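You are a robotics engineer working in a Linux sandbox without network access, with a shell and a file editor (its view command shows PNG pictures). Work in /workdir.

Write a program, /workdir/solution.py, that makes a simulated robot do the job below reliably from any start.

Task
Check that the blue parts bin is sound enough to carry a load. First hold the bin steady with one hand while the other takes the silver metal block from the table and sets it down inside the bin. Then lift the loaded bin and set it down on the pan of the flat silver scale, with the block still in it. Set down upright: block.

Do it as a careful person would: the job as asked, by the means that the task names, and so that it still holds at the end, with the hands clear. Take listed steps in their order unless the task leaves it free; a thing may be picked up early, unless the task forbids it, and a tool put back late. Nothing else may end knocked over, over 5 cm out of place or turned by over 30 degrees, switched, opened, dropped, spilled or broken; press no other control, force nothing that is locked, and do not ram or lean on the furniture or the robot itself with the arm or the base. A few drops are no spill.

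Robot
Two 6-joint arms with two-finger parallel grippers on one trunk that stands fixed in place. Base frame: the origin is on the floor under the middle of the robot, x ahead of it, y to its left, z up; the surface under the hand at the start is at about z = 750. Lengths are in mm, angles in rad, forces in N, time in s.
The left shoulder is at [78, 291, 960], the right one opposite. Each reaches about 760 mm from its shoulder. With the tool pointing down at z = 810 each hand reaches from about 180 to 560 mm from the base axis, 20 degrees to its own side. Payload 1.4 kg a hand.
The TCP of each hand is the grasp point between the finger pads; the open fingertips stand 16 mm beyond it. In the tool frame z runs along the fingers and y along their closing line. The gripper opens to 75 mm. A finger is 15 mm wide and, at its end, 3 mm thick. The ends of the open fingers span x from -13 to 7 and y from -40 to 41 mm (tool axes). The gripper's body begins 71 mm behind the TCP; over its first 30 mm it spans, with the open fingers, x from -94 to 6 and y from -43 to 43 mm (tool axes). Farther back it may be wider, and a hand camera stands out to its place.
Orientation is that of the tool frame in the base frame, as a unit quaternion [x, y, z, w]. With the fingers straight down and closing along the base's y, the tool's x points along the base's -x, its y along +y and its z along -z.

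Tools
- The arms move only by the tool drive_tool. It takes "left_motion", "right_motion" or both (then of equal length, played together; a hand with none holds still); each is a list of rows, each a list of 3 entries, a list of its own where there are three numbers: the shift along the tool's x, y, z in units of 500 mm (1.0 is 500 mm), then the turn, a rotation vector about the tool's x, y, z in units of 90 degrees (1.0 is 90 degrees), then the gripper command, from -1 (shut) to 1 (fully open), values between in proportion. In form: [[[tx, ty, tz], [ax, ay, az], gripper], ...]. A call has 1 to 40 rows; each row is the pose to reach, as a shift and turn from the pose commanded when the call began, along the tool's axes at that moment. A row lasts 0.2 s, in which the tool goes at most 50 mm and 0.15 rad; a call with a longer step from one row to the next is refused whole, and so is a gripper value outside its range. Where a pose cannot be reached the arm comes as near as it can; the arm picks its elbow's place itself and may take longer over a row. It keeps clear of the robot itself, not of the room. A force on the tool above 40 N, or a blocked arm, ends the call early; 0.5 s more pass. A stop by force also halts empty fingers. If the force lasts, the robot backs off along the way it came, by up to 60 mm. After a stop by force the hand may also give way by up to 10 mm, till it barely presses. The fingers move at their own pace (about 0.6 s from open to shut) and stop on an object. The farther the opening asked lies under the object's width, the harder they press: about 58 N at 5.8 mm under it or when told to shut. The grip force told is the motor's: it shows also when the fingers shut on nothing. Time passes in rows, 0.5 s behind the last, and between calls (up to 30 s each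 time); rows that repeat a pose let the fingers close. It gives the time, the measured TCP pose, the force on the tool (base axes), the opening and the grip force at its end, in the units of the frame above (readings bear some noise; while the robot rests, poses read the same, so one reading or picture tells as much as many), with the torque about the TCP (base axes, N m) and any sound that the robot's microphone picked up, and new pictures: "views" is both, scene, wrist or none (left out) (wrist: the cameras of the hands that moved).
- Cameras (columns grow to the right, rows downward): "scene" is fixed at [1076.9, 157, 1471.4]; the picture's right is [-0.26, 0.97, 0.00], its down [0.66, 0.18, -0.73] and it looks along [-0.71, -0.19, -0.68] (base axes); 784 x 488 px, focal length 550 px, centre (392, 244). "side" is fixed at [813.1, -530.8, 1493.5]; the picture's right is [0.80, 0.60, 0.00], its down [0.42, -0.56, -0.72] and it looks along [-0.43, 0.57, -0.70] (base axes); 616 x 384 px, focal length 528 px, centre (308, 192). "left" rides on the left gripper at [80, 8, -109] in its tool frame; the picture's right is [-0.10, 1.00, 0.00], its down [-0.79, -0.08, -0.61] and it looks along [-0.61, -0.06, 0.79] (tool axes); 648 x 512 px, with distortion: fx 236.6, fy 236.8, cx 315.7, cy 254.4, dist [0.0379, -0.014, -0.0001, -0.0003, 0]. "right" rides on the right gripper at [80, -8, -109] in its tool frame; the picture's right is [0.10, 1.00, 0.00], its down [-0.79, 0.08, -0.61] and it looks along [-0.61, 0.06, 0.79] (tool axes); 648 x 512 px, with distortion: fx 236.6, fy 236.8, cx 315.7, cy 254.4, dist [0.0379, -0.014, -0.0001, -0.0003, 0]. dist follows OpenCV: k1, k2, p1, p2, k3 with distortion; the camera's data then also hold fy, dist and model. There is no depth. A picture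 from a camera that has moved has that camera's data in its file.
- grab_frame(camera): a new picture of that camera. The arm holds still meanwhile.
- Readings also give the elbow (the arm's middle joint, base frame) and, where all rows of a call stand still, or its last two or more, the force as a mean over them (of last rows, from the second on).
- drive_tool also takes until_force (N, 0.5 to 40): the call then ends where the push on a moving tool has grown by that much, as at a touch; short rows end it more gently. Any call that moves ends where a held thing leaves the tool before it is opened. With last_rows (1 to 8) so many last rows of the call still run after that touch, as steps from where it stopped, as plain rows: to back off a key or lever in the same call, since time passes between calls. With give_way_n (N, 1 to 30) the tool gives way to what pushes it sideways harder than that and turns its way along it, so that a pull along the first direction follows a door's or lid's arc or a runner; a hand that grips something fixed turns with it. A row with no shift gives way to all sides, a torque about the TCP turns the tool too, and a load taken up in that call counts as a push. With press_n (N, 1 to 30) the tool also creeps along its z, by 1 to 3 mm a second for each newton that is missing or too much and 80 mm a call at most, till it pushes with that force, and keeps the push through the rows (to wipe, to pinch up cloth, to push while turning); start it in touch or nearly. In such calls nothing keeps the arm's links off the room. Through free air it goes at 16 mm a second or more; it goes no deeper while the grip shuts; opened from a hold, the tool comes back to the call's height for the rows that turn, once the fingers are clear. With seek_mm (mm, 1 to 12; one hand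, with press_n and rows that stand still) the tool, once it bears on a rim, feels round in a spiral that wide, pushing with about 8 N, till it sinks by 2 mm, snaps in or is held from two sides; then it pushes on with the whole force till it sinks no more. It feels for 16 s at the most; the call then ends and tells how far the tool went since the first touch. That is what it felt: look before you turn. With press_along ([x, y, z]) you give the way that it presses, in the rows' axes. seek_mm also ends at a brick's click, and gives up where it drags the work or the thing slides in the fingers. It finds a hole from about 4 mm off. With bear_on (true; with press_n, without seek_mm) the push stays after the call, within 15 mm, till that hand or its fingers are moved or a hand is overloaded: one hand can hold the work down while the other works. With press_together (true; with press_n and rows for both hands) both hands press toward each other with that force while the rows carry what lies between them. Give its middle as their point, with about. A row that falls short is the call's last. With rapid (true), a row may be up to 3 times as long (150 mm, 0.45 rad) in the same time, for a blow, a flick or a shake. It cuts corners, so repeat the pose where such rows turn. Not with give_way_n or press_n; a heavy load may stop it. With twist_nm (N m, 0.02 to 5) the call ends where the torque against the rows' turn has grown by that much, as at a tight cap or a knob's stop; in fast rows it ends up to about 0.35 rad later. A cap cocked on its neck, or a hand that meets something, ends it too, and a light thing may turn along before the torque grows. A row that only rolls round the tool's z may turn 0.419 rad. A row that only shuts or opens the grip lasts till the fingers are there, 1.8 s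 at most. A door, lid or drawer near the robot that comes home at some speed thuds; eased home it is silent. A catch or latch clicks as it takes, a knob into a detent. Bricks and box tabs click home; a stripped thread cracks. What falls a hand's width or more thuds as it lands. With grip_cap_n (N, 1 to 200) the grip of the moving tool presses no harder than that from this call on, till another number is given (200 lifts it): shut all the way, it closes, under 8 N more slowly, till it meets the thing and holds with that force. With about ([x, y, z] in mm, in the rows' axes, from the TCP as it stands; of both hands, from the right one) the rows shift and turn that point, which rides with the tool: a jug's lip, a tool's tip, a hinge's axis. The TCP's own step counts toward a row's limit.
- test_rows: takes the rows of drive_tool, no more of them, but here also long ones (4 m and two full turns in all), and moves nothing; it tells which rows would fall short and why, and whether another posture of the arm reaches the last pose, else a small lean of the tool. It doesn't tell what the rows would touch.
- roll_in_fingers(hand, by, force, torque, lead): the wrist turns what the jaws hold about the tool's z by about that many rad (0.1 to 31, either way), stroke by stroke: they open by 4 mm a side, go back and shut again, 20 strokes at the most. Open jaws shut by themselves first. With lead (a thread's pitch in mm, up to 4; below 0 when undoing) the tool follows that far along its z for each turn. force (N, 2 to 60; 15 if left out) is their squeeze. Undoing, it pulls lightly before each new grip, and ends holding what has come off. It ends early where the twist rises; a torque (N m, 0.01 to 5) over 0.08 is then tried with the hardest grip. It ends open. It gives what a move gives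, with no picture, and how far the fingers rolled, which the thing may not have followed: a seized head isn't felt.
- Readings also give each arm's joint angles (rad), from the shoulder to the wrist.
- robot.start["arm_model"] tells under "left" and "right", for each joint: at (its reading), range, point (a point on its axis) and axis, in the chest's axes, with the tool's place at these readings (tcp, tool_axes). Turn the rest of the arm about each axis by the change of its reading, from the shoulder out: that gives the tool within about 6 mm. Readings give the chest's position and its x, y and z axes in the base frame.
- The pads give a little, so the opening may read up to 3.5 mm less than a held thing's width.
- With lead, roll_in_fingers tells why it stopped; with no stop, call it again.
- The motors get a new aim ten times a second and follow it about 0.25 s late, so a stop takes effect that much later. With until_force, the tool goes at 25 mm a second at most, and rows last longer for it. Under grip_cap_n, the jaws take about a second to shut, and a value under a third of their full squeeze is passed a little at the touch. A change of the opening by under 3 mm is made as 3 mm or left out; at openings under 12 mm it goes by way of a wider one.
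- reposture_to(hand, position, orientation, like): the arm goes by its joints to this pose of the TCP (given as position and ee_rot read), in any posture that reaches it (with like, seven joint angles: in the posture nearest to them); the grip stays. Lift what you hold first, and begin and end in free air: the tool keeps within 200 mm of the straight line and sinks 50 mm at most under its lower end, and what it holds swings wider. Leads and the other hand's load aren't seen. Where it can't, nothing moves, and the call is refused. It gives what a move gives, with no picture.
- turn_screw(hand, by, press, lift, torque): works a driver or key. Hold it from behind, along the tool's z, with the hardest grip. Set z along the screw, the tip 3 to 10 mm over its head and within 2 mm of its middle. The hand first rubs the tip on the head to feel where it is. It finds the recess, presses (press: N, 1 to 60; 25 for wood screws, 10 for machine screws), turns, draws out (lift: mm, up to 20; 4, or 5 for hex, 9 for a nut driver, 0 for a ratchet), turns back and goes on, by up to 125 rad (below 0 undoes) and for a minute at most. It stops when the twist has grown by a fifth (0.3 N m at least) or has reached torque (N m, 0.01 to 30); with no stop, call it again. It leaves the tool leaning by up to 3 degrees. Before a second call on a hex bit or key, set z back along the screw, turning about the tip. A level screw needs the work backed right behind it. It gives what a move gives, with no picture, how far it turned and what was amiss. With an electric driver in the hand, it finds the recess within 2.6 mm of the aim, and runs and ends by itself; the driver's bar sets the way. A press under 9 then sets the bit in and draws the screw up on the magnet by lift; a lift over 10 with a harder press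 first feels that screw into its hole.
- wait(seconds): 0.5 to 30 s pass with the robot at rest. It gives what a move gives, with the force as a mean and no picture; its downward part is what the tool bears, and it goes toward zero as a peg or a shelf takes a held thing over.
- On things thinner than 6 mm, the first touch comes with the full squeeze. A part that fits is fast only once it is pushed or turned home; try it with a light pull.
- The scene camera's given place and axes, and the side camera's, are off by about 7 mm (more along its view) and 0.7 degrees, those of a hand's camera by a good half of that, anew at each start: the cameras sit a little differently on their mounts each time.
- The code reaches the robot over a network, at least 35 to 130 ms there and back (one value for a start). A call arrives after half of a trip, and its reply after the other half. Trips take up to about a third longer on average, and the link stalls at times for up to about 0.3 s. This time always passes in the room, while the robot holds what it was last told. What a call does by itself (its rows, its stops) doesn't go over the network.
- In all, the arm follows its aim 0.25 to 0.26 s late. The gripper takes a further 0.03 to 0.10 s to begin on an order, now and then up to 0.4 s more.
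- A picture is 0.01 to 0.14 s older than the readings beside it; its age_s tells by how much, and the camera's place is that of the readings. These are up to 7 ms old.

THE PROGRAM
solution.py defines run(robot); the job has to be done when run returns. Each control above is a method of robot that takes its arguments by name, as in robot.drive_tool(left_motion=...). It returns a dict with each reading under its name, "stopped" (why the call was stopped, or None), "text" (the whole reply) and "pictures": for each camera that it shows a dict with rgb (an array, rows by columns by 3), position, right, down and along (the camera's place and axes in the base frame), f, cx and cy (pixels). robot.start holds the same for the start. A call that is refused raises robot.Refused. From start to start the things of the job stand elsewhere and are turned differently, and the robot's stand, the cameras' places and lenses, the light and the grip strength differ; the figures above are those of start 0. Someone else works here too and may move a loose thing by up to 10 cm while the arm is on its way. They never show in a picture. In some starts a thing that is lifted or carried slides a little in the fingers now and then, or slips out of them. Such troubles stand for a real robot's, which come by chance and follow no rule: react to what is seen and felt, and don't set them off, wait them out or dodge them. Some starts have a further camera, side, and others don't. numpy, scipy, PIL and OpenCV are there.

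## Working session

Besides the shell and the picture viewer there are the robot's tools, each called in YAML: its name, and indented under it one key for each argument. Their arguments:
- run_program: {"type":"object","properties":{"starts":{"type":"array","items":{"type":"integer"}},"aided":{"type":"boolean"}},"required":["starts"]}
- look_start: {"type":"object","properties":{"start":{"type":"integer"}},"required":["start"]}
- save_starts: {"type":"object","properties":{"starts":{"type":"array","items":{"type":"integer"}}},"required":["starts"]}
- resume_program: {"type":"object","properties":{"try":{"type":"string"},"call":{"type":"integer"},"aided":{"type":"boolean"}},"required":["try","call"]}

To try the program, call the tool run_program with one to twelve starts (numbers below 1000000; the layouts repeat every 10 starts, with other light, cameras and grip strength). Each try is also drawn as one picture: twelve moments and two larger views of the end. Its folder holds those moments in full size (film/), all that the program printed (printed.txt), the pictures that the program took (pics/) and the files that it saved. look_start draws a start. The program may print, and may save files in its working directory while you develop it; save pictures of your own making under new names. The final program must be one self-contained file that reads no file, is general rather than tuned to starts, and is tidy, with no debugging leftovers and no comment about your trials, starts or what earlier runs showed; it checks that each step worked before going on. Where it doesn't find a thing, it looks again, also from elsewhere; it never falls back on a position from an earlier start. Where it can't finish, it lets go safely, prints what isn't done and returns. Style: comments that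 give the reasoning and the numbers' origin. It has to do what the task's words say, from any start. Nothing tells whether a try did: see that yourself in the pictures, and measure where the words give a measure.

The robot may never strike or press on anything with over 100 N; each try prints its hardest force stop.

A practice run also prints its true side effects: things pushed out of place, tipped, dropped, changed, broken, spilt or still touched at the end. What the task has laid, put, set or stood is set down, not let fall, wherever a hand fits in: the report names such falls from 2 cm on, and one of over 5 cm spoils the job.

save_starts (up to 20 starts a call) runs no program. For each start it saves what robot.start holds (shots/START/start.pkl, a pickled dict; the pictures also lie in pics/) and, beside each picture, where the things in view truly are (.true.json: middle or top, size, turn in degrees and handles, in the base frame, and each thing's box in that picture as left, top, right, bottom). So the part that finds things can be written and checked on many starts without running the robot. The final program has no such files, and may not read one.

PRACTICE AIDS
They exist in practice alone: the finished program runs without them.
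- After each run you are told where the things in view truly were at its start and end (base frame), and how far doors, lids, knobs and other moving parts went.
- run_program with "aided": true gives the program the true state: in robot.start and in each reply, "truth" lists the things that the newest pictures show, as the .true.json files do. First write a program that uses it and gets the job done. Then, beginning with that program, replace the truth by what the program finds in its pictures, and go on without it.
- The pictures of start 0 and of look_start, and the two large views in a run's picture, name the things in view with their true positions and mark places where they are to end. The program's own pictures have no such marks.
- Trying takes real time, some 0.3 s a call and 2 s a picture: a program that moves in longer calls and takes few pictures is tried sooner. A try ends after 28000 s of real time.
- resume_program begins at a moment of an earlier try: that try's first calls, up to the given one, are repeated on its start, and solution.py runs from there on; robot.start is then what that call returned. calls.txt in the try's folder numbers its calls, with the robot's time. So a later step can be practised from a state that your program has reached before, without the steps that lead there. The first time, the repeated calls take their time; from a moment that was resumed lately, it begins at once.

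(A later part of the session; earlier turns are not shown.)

run_program:
  starts: [150,151,152,153,154,155,156,157,158,159]

```text
start 150: the program ran to its end; ended at 113 s after 107 calls; force stops 0; side effects: none; picture: runs/056_start150/film.png
truly, at the start (base frame, mm): blue parts bin middle [491.0, -40.0, 812.0], turned -103.0 degrees; short test block middle [273.0, -114.0, 787.0], turned 56.0 degrees; cover bin top [491.0, -40.0, 754.0], turned -103.0 degrees; parts scale pan top [677.0, 143.0, 768.0], turned -135.0 degrees; usb stick middle [316.0, -340.0, 754.0], turned -65.0 degrees; parts scale tare button middle [565.0, 178.0, 769.0], slid to -0.0 (shut 0.0, open 2.0); speed dial middle [488.0, -350.0, 804.0], turned to 70.0 degrees (shut 0.0, open 70.0); down button middle [538.0, -293.0, 798.0], slid to -0.0 (shut 0.0, open 3.0); probe button middle [517.0, -319.0, 798.0], slid to -0.0 (shut 0.0, open 3.0); power switch middle [573.0, -264.0, 798.0], turned to 20.0 degrees (shut 0.0, open 20.0); up button middle [560.0, -311.0, 798.0], slid to -0.0 (shut 0.0, open 3.0); cycle button middle [539.0, -337.0, 798.0], slid to -0.0 (shut 0.0, open 3.0); jog box middle [558.0, -330.0, 773.0], turned -129.0 degrees; emergency stop middle [534.0, -387.0, 815.0], slid to 0.0 (shut 0.0, open 7.0); parts scale middle [665.0, 156.0, 759.0], turned -135.0 degrees
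truly, at the end (base frame, mm): blue parts bin middle [680.0, 139.0, 830.0], turned -44.0 degrees; short test block middle [706.0, 145.0, 809.0], turned 107.0 degrees; usb stick middle [316.0, -340.0, 754.0], turned -65.0 degrees; speed dial middle [488.0, -350.0, 804.0], turned to 70.0 degrees (shut 0.0, open 70.0); probe button middle [517.0, -319.0, 798.0], slid to -0.0 (shut 0.0, open 3.0); emergency stop middle [534.0, -387.0, 815.0], slid to 0.0 (shut 0.0, open 7.0); down button middle [538.0, -293.0, 798.0], slid to -0.0 (shut 0.0, open 3.0); cycle button middle [539.0, -337.0, 798.0], slid to -0.0 (shut 0.0, open 3.0); up button middle [560.0, -311.0, 798.0], slid to -0.0 (shut 0.0, open 3.0); jog box middle [558.0, -330.0, 773.0], turned -129.0 degrees; power switch middle [573.0, -264.0, 798.0], turned to 20.0 degrees (shut 0.0, open 20.0); parts scale tare button middle [565.0, 178.0, 769.0], slid to -0.0 (shut 0.0, open 2.0); parts scale middle [665.0, 156.0, 759.0], turned -135.0 degrees
truly, parts that move: parts scale tare button slides from 0 (shut) to 2 (open) mm: -0 at the start, -0 to -0 on the way, -0 at the end; speed dial turns from 0 (shut) to 70 (open) degrees: 70 at the start, 70 to 70 on the way, 70 at the end; down button slides from 0 (shut) to 3 (open) mm: -0 at the start, -0 to -0 on the way, -0 at the end; probe button slides from 0 (shut) to 3 (open) mm: -0 at the start, -0 to -0 on the way, -0 at the end; power switch turns from 0 (shut) to 20 (open) degrees: 20 at the start, 20 to 20 on the way, 20 at the end; up button slides from 0 (shut) to 3 (open) mm: -0 at the start, -0 to -0 on the way, -0 at the end; cycle button slides from 0 (shut) to 3 (open) mm: -0 at the start, -0 to -0 on the way, -0 at the end; emergency stop slides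 from 0 (shut) to 7 (open) mm: 0 at the start, 0 to 0 on the way, 0 at the end
Done: the bin stands on the scale's pan with the block upright in it.

start 151: the program ran to its end; ended at 116 s after 116 calls; force stops 0; side effects: none; picture: runs/056_start151/film.png
truly, at the start (base frame, mm): blue parts bin middle [523.0, 33.0, 812.0], turned 21.0 degrees; short test block middle [269.0, -54.0, 787.0], turned -87.0 degrees; cover bin top [523.0, 33.0, 754.0], turned 21.0 degrees; parts scale pan top [677.0, 214.0, 768.0], turned -135.0 degrees; usb stick middle [316.0, -269.0, 754.0], turned -65.0 degrees; speed dial middle [488.0, -279.0, 804.0], turned to 70.0 degrees (shut 0.0, open 70.0); probe button middle [517.0, -248.0, 798.0], slid to -0.0 (shut 0.0, open 3.0); down button middle [538.0, -223.0, 798.0], slid to -0.0 (shut 0.0, open 3.0); parts scale tare button middle [565.0, 248.0, 769.0], slid to -0.0 (shut 0.0, open 2.0); power switch middle [573.0, -193.0, 798.0], turned to 20.0 degrees (shut 0.0, open 20.0); cycle button middle [539.0, -266.0, 798.0], slid to -0.0 (shut 0.0, open 3.0); up button middle [560.0, -241.0, 798.0], slid to -0.0 (shut 0.0, open 3.0); jog box middle [558.0, -259.0, 773.0], turned -129.0 degrees; emergency stop middle [534.0, -317.0, 815.0], slid to 0.0 (shut 0.0, open 7.0); parts scale middle [665.0, 226.0, 759.0], turned -135.0 degrees
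truly, at the end (base frame, mm): blue parts bin middle [694.0, 221.0, 830.0], turned 22.0 degrees; short test block middle [718.0, 168.0, 809.0], turned -157.0 degrees; cover bin top [694.0, 221.0, 772.0], turned 22.0 degrees; speed dial middle [488.0, -279.0, 804.0], turned to 70.0 degrees (shut 0.0, open 70.0); usb stick middle [316.0, -269.0, 754.0], turned -65.0 degrees; emergency stop middle [534.0, -317.0, 815.0], slid to 0.0 (shut 0.0, open 7.0); probe button middle [517.0, -248.0, 798.0], slid to -0.0 (shut 0.0, open 3.0); cycle button middle [539.0, -266.0, 798.0], slid to -0.0 (shut 0.0, open 3.0); down button middle [538.0, -223.0, 798.0], slid to -0.0 (shut 0.0, open 3.0); up button middle [560.0, -241.0, 798.0], slid to -0.0 (shut 0.0, open 3.0); jog box middle [558.0, -259.0, 773.0], turned -129.0 degrees; parts scale tare button middle [565.0, 248.0, 769.0], slid to -0.0 (shut 0.0, open 2.0); power switch middle [573.0, -193.0, 798.0], turned to 20.0 degrees (shut 0.0, open 20.0); parts scale middle [665.0, 226.0, 759.0], turned -135.0 degrees
truly, parts that move: speed dial turns from 0 (shut) to 70 (open) degrees: 70 at the start, 70 to 70 on the way, 70 at the end; probe button slides from 0 (shut) to 3 (open) mm: -0 at the start, -0 to -0 on the way, -0 at the end; down button slides from 0 (shut) to 3 (open) mm: -0 at the start, -0 to -0 on the way, -0 at the end; parts scale tare button slides from 0 (shut) to 2 (open) mm: -0 at the start, -0 to -0 on the way, -0 at the end; power switch turns from 0 (shut) to 20 (open) degrees: 20 at the start, 20 to 20 on the way, 20 at the end; cycle button slides from 0 (shut) to 3 (open) mm: -0 at the start, -0 to -0 on the way, -0 at the end; up button slides from 0 (shut) to 3 (open) mm: -0 at the start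, -0 to -0 on the way, -0 at the end; emergency stop slides from 0 (shut) to 7 (open) mm: 0 at the start, 0 to 0 on the way, 0 at the end
Done: the bin stands on the scale's pan with the block upright in it.

start 152: the program ran to its end; ended at 125 s after 119 calls; force stops 0; side effects: none; picture: runs/056_start152/film.png
truly, at the start (base frame, mm): blue parts bin middle [557.0, -27.0, 812.0], turned 28.0 degrees; short test block middle [474.0, -175.0, 787.0], turned -11.0 degrees; cover bin top [557.0, -27.0, 754.0], turned 28.0 degrees; parts scale pan top [713.0, 107.0, 768.0], turned -135.0 degrees; usb stick middle [352.0, -375.0, 754.0], turned -65.0 degrees; speed dial middle [523.0, -385.0, 804.0], turned to 70.0 degrees (shut 0.0, open 70.0); probe button middle [552.0, -354.0, 798.0], slid to -0.0 (shut 0.0, open 3.0); down button middle [573.0, -329.0, 798.0], slid to -0.0 (shut 0.0, open 3.0); power switch middle [608.0, -300.0, 798.0], turned to 20.0 degrees (shut 0.0, open 20.0); cycle button middle [575.0, -373.0, 798.0], slid to -0.0 (shut 0.0, open 3.0); up button middle [595.0, -347.0, 798.0], slid to -0.0 (shut 0.0, open 3.0); jog box middle [593.0, -366.0, 773.0], turned -129.0 degrees; emergency stop middle [569.0, -423.0, 815.0], slid to 0.0 (shut 0.0, open 7.0); parts scale tare button middle [600.0, 142.0, 769.0], slid to -0.0 (shut 0.0, open 2.0)
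truly, at the end (base frame, mm): blue parts bin middle [725.0, 87.0, 830.0], turned 119.0 degrees; short test block middle [762.0, 112.0, 809.0], turned 119.0 degrees; cover bin top [725.0, 87.0, 772.0], turned 119.0 degrees; parts scale pan top [713.0, 107.0, 768.0], turned -135.0 degrees; usb stick middle [352.0, -375.0, 754.0], turned -65.0 degrees; speed dial middle [523.0, -385.0, 804.0], turned to 70.0 degrees (shut 0.0, open 70.0); probe button middle [552.0, -354.0, 798.0], slid to -0.0 (shut 0.0, open 3.0); down button middle [573.0, -329.0, 798.0], slid to -0.0 (shut 0.0, open 3.0); emergency stop middle [569.0, -423.0, 815.0], slid to 0.0 (shut 0.0, open 7.0); cycle button middle [575.0, -373.0, 798.0], slid to -0.0 (shut 0.0, open 3.0); up button middle [595.0, -347.0, 798.0], slid to -0.0 (shut 0.0, open 3.0); power switch middle [608.0, -300.0, 798.0], turned to 20.0 degrees (shut 0.0, open 20.0); jog box middle [593.0, -366.0, 773.0], turned -129.0 degrees; parts scale tare button middle [600.0, 142.0, 769.0], slid to -0.0 (shut 0.0, open 2.0)
truly, parts that move: speed dial turns from 0 (shut) to 70 (open) degrees: 70 at the start, 70 to 70 on the way, 70 at the end; probe button slides from 0 (shut) to 3 (open) mm: -0 at the start, -0 to -0 on the way, -0 at the end; down button slides from 0 (shut) to 3 (open) mm: -0 at the start, -0 to -0 on the way, -0 at the end; power switch turns from 0 (shut) to 20 (open) degrees: 20 at the start, 20 to 20 on the way, 20 at the end; cycle button slides from 0 (shut) to 3 (open) mm: -0 at the start, -0 to -0 on the way, -0 at the end; up button slides from 0 (shut) to 3 (open) mm: -0 at the start, -0 to -0 on the way, -0 at the end; emergency stop slides from 0 (shut) to 7 (open) mm: 0 at the start, 0 to 0 on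 the way, 0 at the end; parts scale tare button slides from 0 (shut) to 2 (open) mm: -0 at the start, -0 to -0 on the way, -0 at the end
Done: the bin stands on the scale's pan with the block upright in it.

start 153: the program ran to its end; ended at 372 s after 283 calls; force stops 0; side effects: none; picture: runs/056_start153/film.png
truly, at the start (base frame, mm): blue parts bin middle [413.0, -61.0, 812.0], turned -160.0 degrees; short test block middle [228.0, -272.0, 787.0], turned 118.0 degrees; cover bin top [413.0, -61.0, 754.0], turned -160.0 degrees; parts scale pan top [677.0, 72.0, 768.0], turned -135.0 degrees; usb stick middle [316.0, -411.0, 754.0], turned -65.0 degrees; speed dial middle [488.0, -421.0, 804.0], turned to 70.0 degrees (shut 0.0, open 70.0); probe button middle [517.0, -390.0, 798.0], slid to -0.0 (shut 0.0, open 3.0); down button middle [538.0, -364.0, 798.0], slid to -0.0 (shut 0.0, open 3.0); power switch middle [573.0, -335.0, 798.0], turned to 20.0 degrees (shut 0.0, open 20.0); parts scale tare button middle [565.0, 107.0, 769.0], slid to -0.0 (shut 0.0, open 2.0); cycle button middle [539.0, -408.0, 798.0], slid to -0.0 (shut 0.0, open 3.0); up button middle [560.0, -382.0, 798.0], slid to -0.0 (shut 0.0, open 3.0); emergency stop middle [534.0, -458.0, 815.0], slid to 0.0 (shut 0.0, open 7.0); jog box middle [558.0, -401.0, 773.0], turned -129.0 degrees
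truly, at the end (base frame, mm): blue parts bin middle [686.0, 74.0, 830.0], turned -163.0 degrees; short test block middle [700.0, 33.0, 809.0], turned -163.0 degrees; cover bin top [686.0, 74.0, 772.0], turned -163.0 degrees; parts scale pan top [677.0, 72.0, 768.0], turned -135.0 degrees; usb stick middle [317.0, -414.0, 754.0], turned -66.0 degrees; speed dial middle [488.0, -421.0, 804.0], turned to 70.0 degrees (shut 0.0, open 70.0); probe button middle [517.0, -390.0, 798.0], slid to -0.0 (shut 0.0, open 3.0); down button middle [538.0, -364.0, 798.0], slid to -0.0 (shut 0.0, open 3.0); cycle button middle [539.0, -408.0, 798.0], slid to -0.0 (shut 0.0, open 3.0); up button middle [560.0, -382.0, 798.0], slid to -0.0 (shut 0.0, open 3.0); emergency stop middle [534.0, -458.0, 815.0], slid to 0.0 (shut 0.0, open 7.0); power switch middle [573.0, -335.0, 798.0], turned to 20.0 degrees (shut 0.0, open 20.0); jog box middle [558.0, -401.0, 773.0], turned -129.0 degrees; parts scale tare button middle [565.0, 107.0, 769.0], slid to -0.0 (shut 0.0, open 2.0)
truly, parts that move: speed dial turns from 0 (shut) to 70 (open) degrees: 70 at the start, 70 to 70 on the way, 70 at the end; probe button slides from 0 (shut) to 3 (open) mm: -0 at the start, -0 to -0 on the way, -0 at the end; down button slides from 0 (shut) to 3 (open) mm: -0 at the start, -0 to -0 on the way, -0 at the end; power switch turns from 0 (shut) to 20 (open) degrees: 20 at the start, 20 to 20 on the way, 20 at the end; parts scale tare button slides from 0 (shut) to 2 (open) mm: -0 at the start, -0 to -0 on the way, -0 at the end; cycle button slides from 0 (shut) to 3 (open) mm: -0 at the start, -0 to -0 on the way, -0 at the end; up button slides from 0 (shut) to 3 (open) mm: -0 at the start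, -0 to -0 on the way, -0 at the end; emergency stop slides from 0 (shut) to 7 (open) mm: 0 at the start, 0 to 0 on the way, 0 at the end
Trouble: it slipped out of the right hand.
Trouble: it slipped out of the right hand.
Trouble: the block is not where it was.
Trouble: it slipped out of the right hand.
Done: the bin stands on the scale's pan with the block upright in it.

start 154: the program ran to its end; ended at 110 s after 104 calls; force stops 0; side effects: none; picture: runs/056_start154/film.png
truly, at the start (base frame, mm): blue parts bin middle [491.0, -56.0, 812.0], turned 77.0 degrees; short test block middle [359.0, -187.0, 787.0], turned -56.0 degrees; cover bin top [491.0, -56.0, 754.0], turned 77.0 degrees; parts scale pan top [677.0, 143.0, 768.0], turned -135.0 degrees; usb stick middle [316.0, -340.0, 754.0], turned -65.0 degrees; parts scale tare button middle [565.0, 178.0, 769.0], slid to -0.0 (shut 0.0, open 2.0); speed dial middle [488.0, -350.0, 804.0], turned to 70.0 degrees (shut 0.0, open 70.0); probe button middle [517.0, -319.0, 798.0], slid to -0.0 (shut 0.0, open 3.0); down button middle [538.0, -293.0, 798.0], slid to -0.0 (shut 0.0, open 3.0); power switch middle [573.0, -264.0, 798.0], turned to 20.0 degrees (shut 0.0, open 20.0); cycle button middle [539.0, -337.0, 798.0], slid to -0.0 (shut 0.0, open 3.0); up button middle [560.0, -311.0, 798.0], slid to -0.0 (shut 0.0, open 3.0); jog box middle [558.0, -330.0, 773.0], turned -129.0 degrees; emergency stop middle [534.0, -387.0, 815.0], slid to 0.0 (shut 0.0, open 7.0); parts scale middle [665.0, 156.0, 759.0], turned -135.0 degrees
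truly, at the end (base frame, mm): blue parts bin middle [684.0, 136.0, 830.0], turned 134.0 degrees; short test block middle [710.0, 167.0, 809.0], turned 27.0 degrees; cover bin top [684.0, 136.0, 772.0], turned 134.0 degrees; usb stick middle [316.0, -340.0, 754.0], turned -65.0 degrees; speed dial middle [488.0, -350.0, 804.0], turned to 70.0 degrees (shut 0.0, open 70.0); probe button middle [517.0, -319.0, 798.0], slid to -0.0 (shut 0.0, open 3.0); emergency stop middle [534.0, -387.0, 815.0], slid to 0.0 (shut 0.0, open 7.0); down button middle [538.0, -293.0, 798.0], slid to -0.0 (shut 0.0, open 3.0); cycle button middle [539.0, -337.0, 798.0], slid to -0.0 (shut 0.0, open 3.0); up button middle [560.0, -311.0, 798.0], slid to -0.0 (shut 0.0, open 3.0); jog box middle [558.0, -330.0, 773.0], turned -129.0 degrees; power switch middle [573.0, -264.0, 798.0], turned to 20.0 degrees (shut 0.0, open 20.0); parts scale tare button middle [565.0, 178.0, 769.0], slid to -0.0 (shut 0.0, open 2.0); parts scale middle [665.0, 156.0, 759.0], turned -135.0 degrees
truly, parts that move: parts scale tare button slides from 0 (shut) to 2 (open) mm: -0 at the start, -0 to -0 on the way, -0 at the end; speed dial turns from 0 (shut) to 70 (open) degrees: 70 at the start, 70 to 70 on the way, 70 at the end; probe button slides from 0 (shut) to 3 (open) mm: -0 at the start, -0 to -0 on the way, -0 at the end; down button slides from 0 (shut) to 3 (open) mm: -0 at the start, -0 to -0 on the way, -0 at the end; power switch turns from 0 (shut) to 20 (open) degrees: 20 at the start, 20 to 20 on the way, 20 at the end; cycle button slides from 0 (shut) to 3 (open) mm: -0 at the start, -0 to -0 on the way, -0 at the end; up button slides from 0 (shut) to 3 (open) mm: -0 at the start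, -0 to -0 on the way, -0 at the end; emergency stop slides from 0 (shut) to 7 (open) mm: 0 at the start, 0 to 0 on the way, 0 at the end
Done: the bin stands on the scale's pan with the block upright in it.

start 155: the program ran to its end; ended at 110 s after 112 calls; force stops 0; side effects: none; picture: runs/056_start155/film.png
truly, at the start (base frame, mm): blue parts bin middle [438.0, -13.0, 812.0], turned -115.0 degrees; short test block middle [259.0, -96.0, 787.0], turned -86.0 degrees; cover bin top [438.0, -13.0, 754.0], turned -115.0 degrees; parts scale pan top [677.0, 143.0, 768.0], turned -135.0 degrees; usb stick middle [316.0, -340.0, 754.0], turned -65.0 degrees; speed dial middle [488.0, -350.0, 804.0], turned to 70.0 degrees (shut 0.0, open 70.0); probe button middle [517.0, -319.0, 798.0], slid to -0.0 (shut 0.0, open 3.0); down button middle [538.0, -293.0, 798.0], slid to -0.0 (shut 0.0, open 3.0); power switch middle [573.0, -264.0, 798.0], turned to 20.0 degrees (shut 0.0, open 20.0); cycle button middle [539.0, -337.0, 798.0], slid to -0.0 (shut 0.0, open 3.0); up button middle [560.0, -312.0, 798.0], slid to -0.0 (shut 0.0, open 3.0); emergency stop middle [534.0, -387.0, 815.0], slid to 0.0 (shut 0.0, open 7.0); jog box middle [558.0, -330.0, 773.0], turned -129.0 degrees; parts scale tare button middle [565.0, 177.0, 769.0], slid to -0.0 (shut 0.0, open 2.0); parts scale middle [665.0, 156.0, 759.0], turned -135.0 degrees
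truly, at the end (base frame, mm): blue parts bin middle [683.0, 135.0, 830.0], turned -45.0 degrees; short test block middle [712.0, 167.0, 809.0], turned -45.0 degrees; cover bin top [683.0, 135.0, 772.0], turned -45.0 degrees; parts scale pan top [677.0, 143.0, 768.0], turned -135.0 degrees; usb stick middle [316.0, -340.0, 754.0], turned -65.0 degrees; speed dial middle [488.0, -350.0, 804.0], turned to 70.0 degrees (shut 0.0, open 70.0); probe button middle [517.0, -319.0, 798.0], slid to -0.0 (shut 0.0, open 3.0); emergency stop middle [534.0, -387.0, 815.0], slid to 0.0 (shut 0.0, open 7.0); down button middle [538.0, -293.0, 798.0], slid to -0.0 (shut 0.0, open 3.0); cycle button middle [539.0, -337.0, 798.0], slid to -0.0 (shut 0.0, open 3.0); up button middle [560.0, -312.0, 798.0], slid to -0.0 (shut 0.0, open 3.0); jog box middle [558.0, -330.0, 773.0], turned -129.0 degrees; power switch middle [573.0, -264.0, 798.0], turned to 20.0 degrees (shut 0.0, open 20.0); parts scale tare button middle [565.0, 177.0, 769.0], slid to -0.0 (shut 0.0, open 2.0); parts scale middle [665.0, 156.0, 759.0], turned -135.0 degrees
truly, parts that move: speed dial turns from 0 (shut) to 70 (open) degrees: 70 at the start, 70 to 70 on the way, 70 at the end; probe button slides from 0 (shut) to 3 (open) mm: -0 at the start, -0 to -0 on the way, -0 at the end; down button slides from 0 (shut) to 3 (open) mm: -0 at the start, -0 to -0 on the way, -0 at the end; power switch turns from 0 (shut) to 20 (open) degrees: 20 at the start, 20 to 20 on the way, 20 at the end; cycle button slides from 0 (shut) to 3 (open) mm: -0 at the start, -0 to -0 on the way, -0 at the end; up button slides from 0 (shut) to 3 (open) mm: -0 at the start, -0 to -0 on the way, -0 at the end; emergency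 stop slides from 0 (shut) to 7 (open) mm: 0 at the start, 0 to 0 on the way, 0 at the end; parts scale tare button slides from 0 (shut) to 2 (open) mm: -0 at the start, -0 to -0 on the way, -0 at the end
Done: the bin stands on the scale's pan with the block upright in it.

start 156: the program ran to its end; ended at 132 s after 123 calls; force stops 0; side effects: none; picture: runs/056_start156/film.png
truly, at the start (base frame, mm): blue parts bin middle [467.0, 5.0, 812.0], turned 36.0 degrees; short test block middle [269.0, -102.0, 787.0], turned -166.0 degrees; cover bin top [467.0, 5.0, 754.0], turned 36.0 degrees; parts scale pan top [677.0, 143.0, 768.0], turned -135.0 degrees; usb stick middle [316.0, -340.0, 754.0], turned -65.0 degrees; down button middle [538.0, -293.0, 798.0], slid to -0.0 (shut 0.0, open 3.0); probe button middle [517.0, -319.0, 798.0], slid to -0.0 (shut 0.0, open 3.0); speed dial middle [488.0, -350.0, 804.0], turned to 70.0 degrees (shut 0.0, open 70.0); power switch middle [573.0, -264.0, 798.0], turned to 20.0 degrees (shut 0.0, open 20.0); parts scale tare button middle [565.0, 177.0, 769.0], slid to -0.0 (shut 0.0, open 2.0); up button middle [560.0, -312.0, 798.0], slid to -0.0 (shut 0.0, open 3.0); cycle button middle [539.0, -337.0, 798.0], slid to -0.0 (shut 0.0, open 3.0); jog box middle [558.0, -330.0, 773.0], turned -129.0 degrees; emergency stop middle [534.0, -387.0, 815.0], slid to 0.0 (shut 0.0, open 7.0); parts scale middle [665.0, 156.0, 759.0], turned -135.0 degrees
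truly, at the end (base frame, mm): blue parts bin middle [678.0, 136.0, 830.0], turned 137.0 degrees; short test block middle [721.0, 162.0, 809.0], turned -151.0 degrees; cover bin top [678.0, 136.0, 772.0], turned 137.0 degrees; parts scale pan top [677.0, 143.0, 768.0], turned -135.0 degrees; usb stick middle [316.0, -340.0, 754.0], turned -65.0 degrees; speed dial middle [488.0, -350.0, 804.0], turned to 70.0 degrees (shut 0.0, open 70.0); probe button middle [517.0, -319.0, 798.0], slid to -0.0 (shut 0.0, open 3.0); emergency stop middle [534.0, -387.0, 815.0], slid to 0.0 (shut 0.0, open 7.0); down button middle [538.0, -293.0, 798.0], slid to -0.0 (shut 0.0, open 3.0); cycle button middle [539.0, -337.0, 798.0], slid to -0.0 (shut 0.0, open 3.0); up button middle [560.0, -312.0, 798.0], slid to -0.0 (shut 0.0, open 3.0); jog box middle [558.0, -330.0, 773.0], turned -129.0 degrees; power switch middle [573.0, -264.0, 798.0], turned to 20.0 degrees (shut 0.0, open 20.0); parts scale tare button middle [565.0, 177.0, 769.0], slid to -0.0 (shut 0.0, open 2.0); parts scale middle [665.0, 156.0, 759.0], turned -135.0 degrees
truly, parts that move: down button slides from 0 (shut) to 3 (open) mm: -0 at the start, -0 to -0 on the way, -0 at the end; probe button slides from 0 (shut) to 3 (open) mm: -0 at the start, -0 to -0 on the way, -0 at the end; speed dial turns from 0 (shut) to 70 (open) degrees: 70 at the start, 70 to 70 on the way, 70 at the end; power switch turns from 0 (shut) to 20 (open) degrees: 20 at the start, 20 to 20 on the way, 20 at the end; parts scale tare button slides from 0 (shut) to 2 (open) mm: -0 at the start, -0 to -0 on the way, -0 at the end; up button slides from 0 (shut) to 3 (open) mm: -0 at the start, -0 to -0 on the way, -0 at the end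; cycle button slides from 0 (shut) to 3 (open) mm: -0 at the start, -0 to -0 on the way, -0 at the end; emergency stop slides from 0 (shut) to 7 (open) mm: 0 at the start, 0 to 0 on the way, 0 at the end
Done: the bin stands on the scale's pan with the block upright in it.

start 157: the program ran to its end; ended at 207 s after 171 calls; force stops 0; side effects: none; picture: runs/056_start157/film.png
truly, at the start (base frame, mm): blue parts bin middle [440.0, -71.0, 812.0], turned -97.0 degrees; short test block middle [486.0, -202.0, 787.0], turned 49.0 degrees; cover bin top [440.0, -71.0, 754.0], turned -97.0 degrees; parts scale pan top [578.0, 180.0, 768.0], turned -90.0 degrees; parts scale tare button middle [474.0, 125.0, 769.0], slid to -0.0 (shut 0.0, open 2.0); parts scale middle [560.0, 180.0, 759.0], turned -90.0 degrees
truly, at the end (base frame, mm): blue parts bin middle [578.0, 182.0, 830.0], turned -137.0 degrees; short test block middle [581.0, 161.0, 809.0], turned -91.0 degrees; cover bin top [578.0, 182.0, 772.0], turned -137.0 degrees; parts scale pan top [578.0, 180.0, 768.0], turned -90.0 degrees; parts scale tare button middle [474.0, 125.0, 769.0], slid to -0.0 (shut 0.0, open 2.0); parts scale middle [560.0, 180.0, 759.0], turned -90.0 degrees; usb stick middle [664.0, -417.0, 754.0], turned -20.0 degrees
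truly, parts that move: parts scale tare button slides from 0 (shut) to 2 (open) mm: -0 at the start, -0 to -0 on the way, -0 at the end; power switch turns from 0 (shut) to 20 (open) degrees: 20 at the start, 20 to 20 on the way, 20 at the end; down button slides from 0 (shut) to 3 (open) mm: -0 at the start, -0 to -0 on the way, -0 at the end; probe button slides from 0 (shut) to 3 (open) mm: -0 at the start, -0 to -0 on the way, -0 at the end; up button slides from 0 (shut) to 3 (open) mm: -0 at the start, -0 to -0 on the way, -0 at the end; cycle button slides from 0 (shut) to 3 (open) mm: -0 at the start, -0 to -0 on the way, -0 at the end; speed dial turns from 0 (shut) to 70 (open) degrees: 70 at the start, 70 to 70 on the way, 70 at the end; emergency stop slides from 0 (shut) to 7 (open) mm: 0 at the start, 0 to 0 on the way, 0 at the end
Done: the bin stands on the scale's pan with the block upright in it.

start 158: the program ran to its end; ended at 125 s after 132 calls; force stops 0; side effects: none; picture: runs/056_start158/film.png
truly, at the start (base frame, mm): blue parts bin middle [445.0, -28.0, 812.0], turned -158.0 degrees; short test block middle [316.0, -151.0, 787.0], turned -83.0 degrees; cover bin top [445.0, -28.0, 754.0], turned -158.0 degrees; parts scale pan top [713.0, 107.0, 768.0], turned -135.0 degrees; usb stick middle [352.0, -375.0, 754.0], turned -65.0 degrees; parts scale tare button middle [600.0, 142.0, 769.0], slid to -0.0 (shut 0.0, open 2.0); speed dial middle [523.0, -385.0, 804.0], turned to 70.0 degrees (shut 0.0, open 70.0); probe button middle [552.0, -354.0, 798.0], slid to -0.0 (shut 0.0, open 3.0); down button middle [573.0, -329.0, 798.0], slid to -0.0 (shut 0.0, open 3.0); power switch middle [608.0, -300.0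, 798.0], turned to 20.0 degrees (shut 0.0, open 20.0); cycle button middle [575.0, -373.0, 798.0], slid to -0.0 (shut 0.0, open 3.0); up button middle [595.0, -347.0, 798.0], slid to -0.0 (shut 0.0, open 3.0); jog box middle [593.0, -366.0, 773.0], turned -129.0 degrees; emergency stop middle [569.0, -423.0, 815.0], slid to 0.0 (shut 0.0, open 7.0); parts scale middle [700.0, 120.0, 759.0], turned -135.0 degrees
truly, at the end (base frame, mm): blue parts bin middle [734.0, 117.0, 830.0], turned -152.0 degrees; short test block middle [762.0, 105.0, 809.0], turned -151.0 degrees; cover bin top [734.0, 117.0, 772.0], turned -152.0 degrees; parts scale pan top [713.0, 107.0, 768.0], turned -135.0 degrees; usb stick middle [352.0, -375.0, 754.0], turned -65.0 degrees; speed dial middle [523.0, -385.0, 804.0], turned to 70.0 degrees (shut 0.0, open 70.0); probe button middle [552.0, -354.0, 798.0], slid to -0.0 (shut 0.0, open 3.0); down button middle [573.0, -329.0, 798.0], slid to -0.0 (shut 0.0, open 3.0); cycle button middle [575.0, -373.0, 798.0], slid to -0.0 (shut 0.0, open 3.0); emergency stop middle [569.0, -423.0, 815.0], slid to 0.0 (shut 0.0, open 7.0); up button middle [595.0, -347.0, 798.0], slid to -0.0 (shut 0.0, open 3.0); power switch middle [608.0, -300.0, 798.0], turned to 20.0 degrees (shut 0.0, open 20.0); jog box middle [593.0, -366.0, 773.0], turned -129.0 degrees; parts scale tare button middle [600.0, 142.0, 769.0], slid to -0.0 (shut 0.0, open 2.0)
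truly, parts that move: parts scale tare button slides from 0 (shut) to 2 (open) mm: -0 at the start, -0 to -0 on the way, -0 at the end; speed dial turns from 0 (shut) to 70 (open) degrees: 70 at the start, 70 to 70 on the way, 70 at the end; probe button slides from 0 (shut) to 3 (open) mm: -0 at the start, -0 to -0 on the way, -0 at the end; down button slides from 0 (shut) to 3 (open) mm: -0 at the start, -0 to -0 on the way, -0 at the end; power switch turns from 0 (shut) to 20 (open) degrees: 20 at the start, 20 to 20 on the way, 20 at the end; cycle button slides from 0 (shut) to 3 (open) mm: -0 at the start, -0 to -0 on the way, -0 at the end; up button slides from 0 (shut) to 3 (open) mm: -0 at the start, -0 to -0 on the way, -0 at the end; emergency stop slides from 0 (shut) to 7 (open) mm: 0 at the start, 0 to 0 on the way, 0 at the end
Done: the bin stands on the scale's pan with the block upright in it.

start 159: the program ran to its end; ended at 191 s after 163 calls; force stops 0; side effects: none; picture: runs/056_start159/film.png
truly, at the start (base frame, mm): blue parts bin middle [474.0, 4.0, 812.0], turned -132.0 degrees; short test block middle [313.0, -159.0, 787.0], turned -174.0 degrees; cover bin top [474.0, 4.0, 754.0], turned -132.0 degrees; parts scale pan top [677.0, 143.0, 768.0], turned -135.0 degrees; usb stick middle [316.0, -340.0, 754.0], turned -65.0 degrees; parts scale tare button middle [565.0, 178.0, 769.0], slid to -0.0 (shut 0.0, open 2.0); speed dial middle [488.0, -350.0, 804.0], turned to 70.0 degrees (shut 0.0, open 70.0); probe button middle [517.0, -319.0, 798.0], slid to -0.0 (shut 0.0, open 3.0); down button middle [538.0, -293.0, 798.0], slid to -0.0 (shut 0.0, open 3.0); power switch middle [573.0, -264.0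, 798.0], turned to 20.0 degrees (shut 0.0, open 20.0); cycle button middle [539.0, -337.0, 798.0], slid to -0.0 (shut 0.0, open 3.0); up button middle [560.0, -311.0, 798.0], slid to -0.0 (shut 0.0, open 3.0); emergency stop middle [534.0, -387.0, 815.0], slid to 0.0 (shut 0.0, open 7.0); jog box middle [558.0, -330.0, 773.0], turned -129.0 degrees; parts scale middle [665.0, 156.0, 759.0], turned -135.0 degrees
truly, at the end (base frame, mm): blue parts bin middle [679.0, 149.0, 830.0], turned -164.0 degrees; short test block middle [717.0, 104.0, 809.0], turned 105.0 degrees; cover bin top [679.0, 149.0, 772.0], turned -164.0 degrees; parts scale pan top [678.0, 143.0, 768.0], turned -135.0 degrees; usb stick middle [316.0, -340.0, 754.0], turned -65.0 degrees; speed dial middle [488.0, -350.0, 804.0], turned to 70.0 degrees (shut 0.0, open 70.0); probe button middle [517.0, -319.0, 798.0], slid to -0.0 (shut 0.0, open 3.0); emergency stop middle [534.0, -387.0, 815.0], slid to 0.0 (shut 0.0, open 7.0); down button middle [538.0, -293.0, 798.0], slid to -0.0 (shut 0.0, open 3.0); cycle button middle [539.0, -337.0, 798.0], slid to -0.0 (shut 0.0, open 3.0); up button middle [560.0, -311.0, 798.0], slid to -0.0 (shut 0.0, open 3.0); jog box middle [558.0, -330.0, 773.0], turned -129.0 degrees; power switch middle [573.0, -264.0, 798.0], turned to 20.0 degrees (shut 0.0, open 20.0); parts scale tare button middle [565.0, 178.0, 769.0], slid to -0.0 (shut 0.0, open 2.0); parts scale middle [665.0, 156.0, 759.0], turned -135.0 degrees
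truly, parts that move: parts scale tare button slides from 0 (shut) to 2 (open) mm: -0 at the start, -0 to -0 on the way, -0 at the end; speed dial turns from 0 (shut) to 70 (open) degrees: 70 at the start, 70 to 70 on the way, 70 at the end; probe button slides from 0 (shut) to 3 (open) mm: -0 at the start, -0 to -0 on the way, -0 at the end; down button slides from 0 (shut) to 3 (open) mm: -0 at the start, -0 to -0 on the way, -0 at the end; power switch turns from 0 (shut) to 20 (open) degrees: 20 at the start, 20 to 20 on the way, 20 at the end; cycle button slides from 0 (shut) to 3 (open) mm: -0 at the start, -0 to -0 on the way, -0 at the end; up button slides from 0 (shut) to 3 (open) mm: -0 at the start, -0 to -0 on the way, -0 at the end; emergency stop slides from 0 (shut) to 7 (open) mm: 0 at the start, 0 to 0 on the way, 0 at the end
Trouble: it slipped out of the left hand.
Done: the bin stands on the scale's pan with the block upright in it.
```

View /workdir/runs/056_start153/film.png

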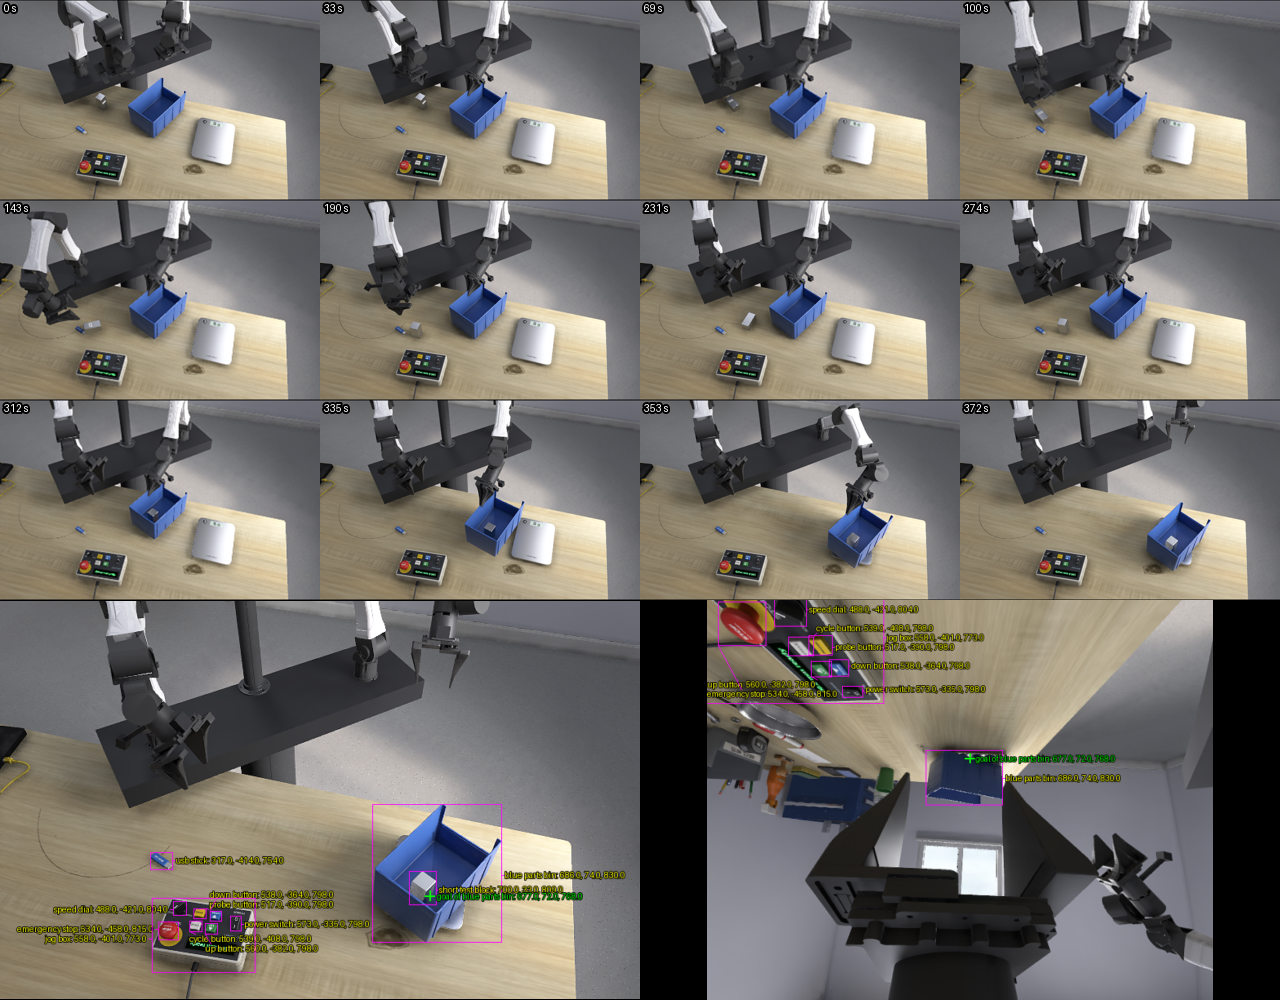

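View /workdir/runs/056_start159/film.png

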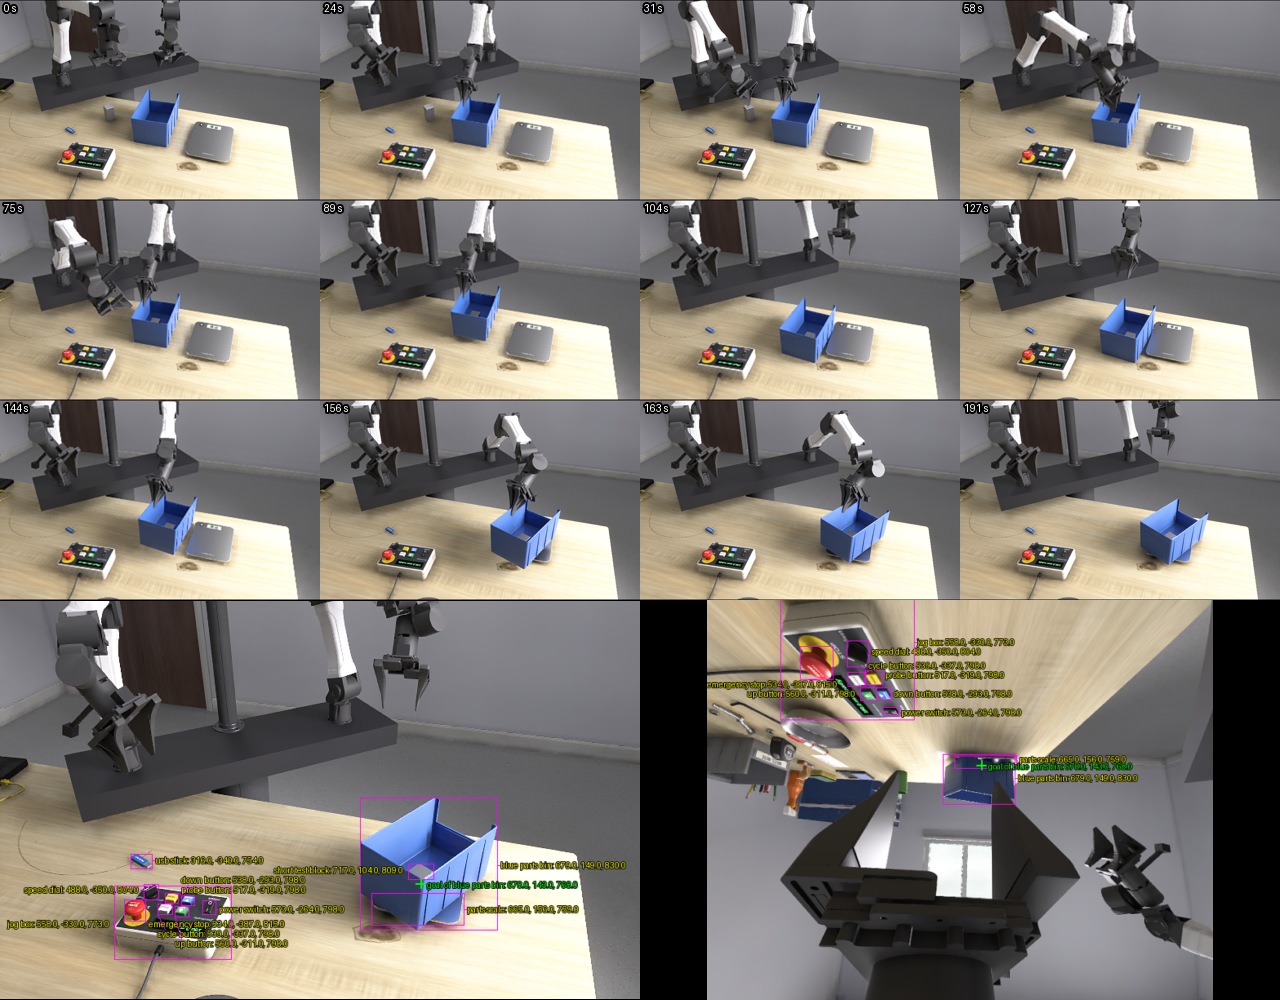

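```bash
cd /workdir && for s in 150 151 152 153 154 155 156 157 158 159; do echo "== $s"; cat runs/056_start$s/printed.txt; done; ls runs/056_start153
```

```text
== 150
Done: the bin stands on the scale's pan with the block upright in it.
== 151
Done: the bin stands on the scale's pan with the block upright in it.
== 152
Done: the bin stands on the scale's pan with the block upright in it.
== 153
Trouble: it slipped out of the right hand.
Trouble: it slipped out of the right hand.
Trouble: the block is not where it was.
Trouble: it slipped out of the right hand.
Done: the bin stands on the scale's pan with the block upright in it.
== 154
Done: the bin stands on the scale's pan with the block upright in it.
== 155
Done: the bin stands on the scale's pan with the block upright in it.
== 156
Done: the bin stands on the scale's pan with the block upright in it.
== 157
Done: the bin stands on the scale's pan with the block upright in it.
== 158
Done: the bin stands on the scale's pan with the block upright in it.
== 159
Trouble: it slipped out of the left hand.
Done: the bin stands on the scale's pan with the block upright in it.
calls.txt
film
film.png
pics
printed.txt
solution.py
```

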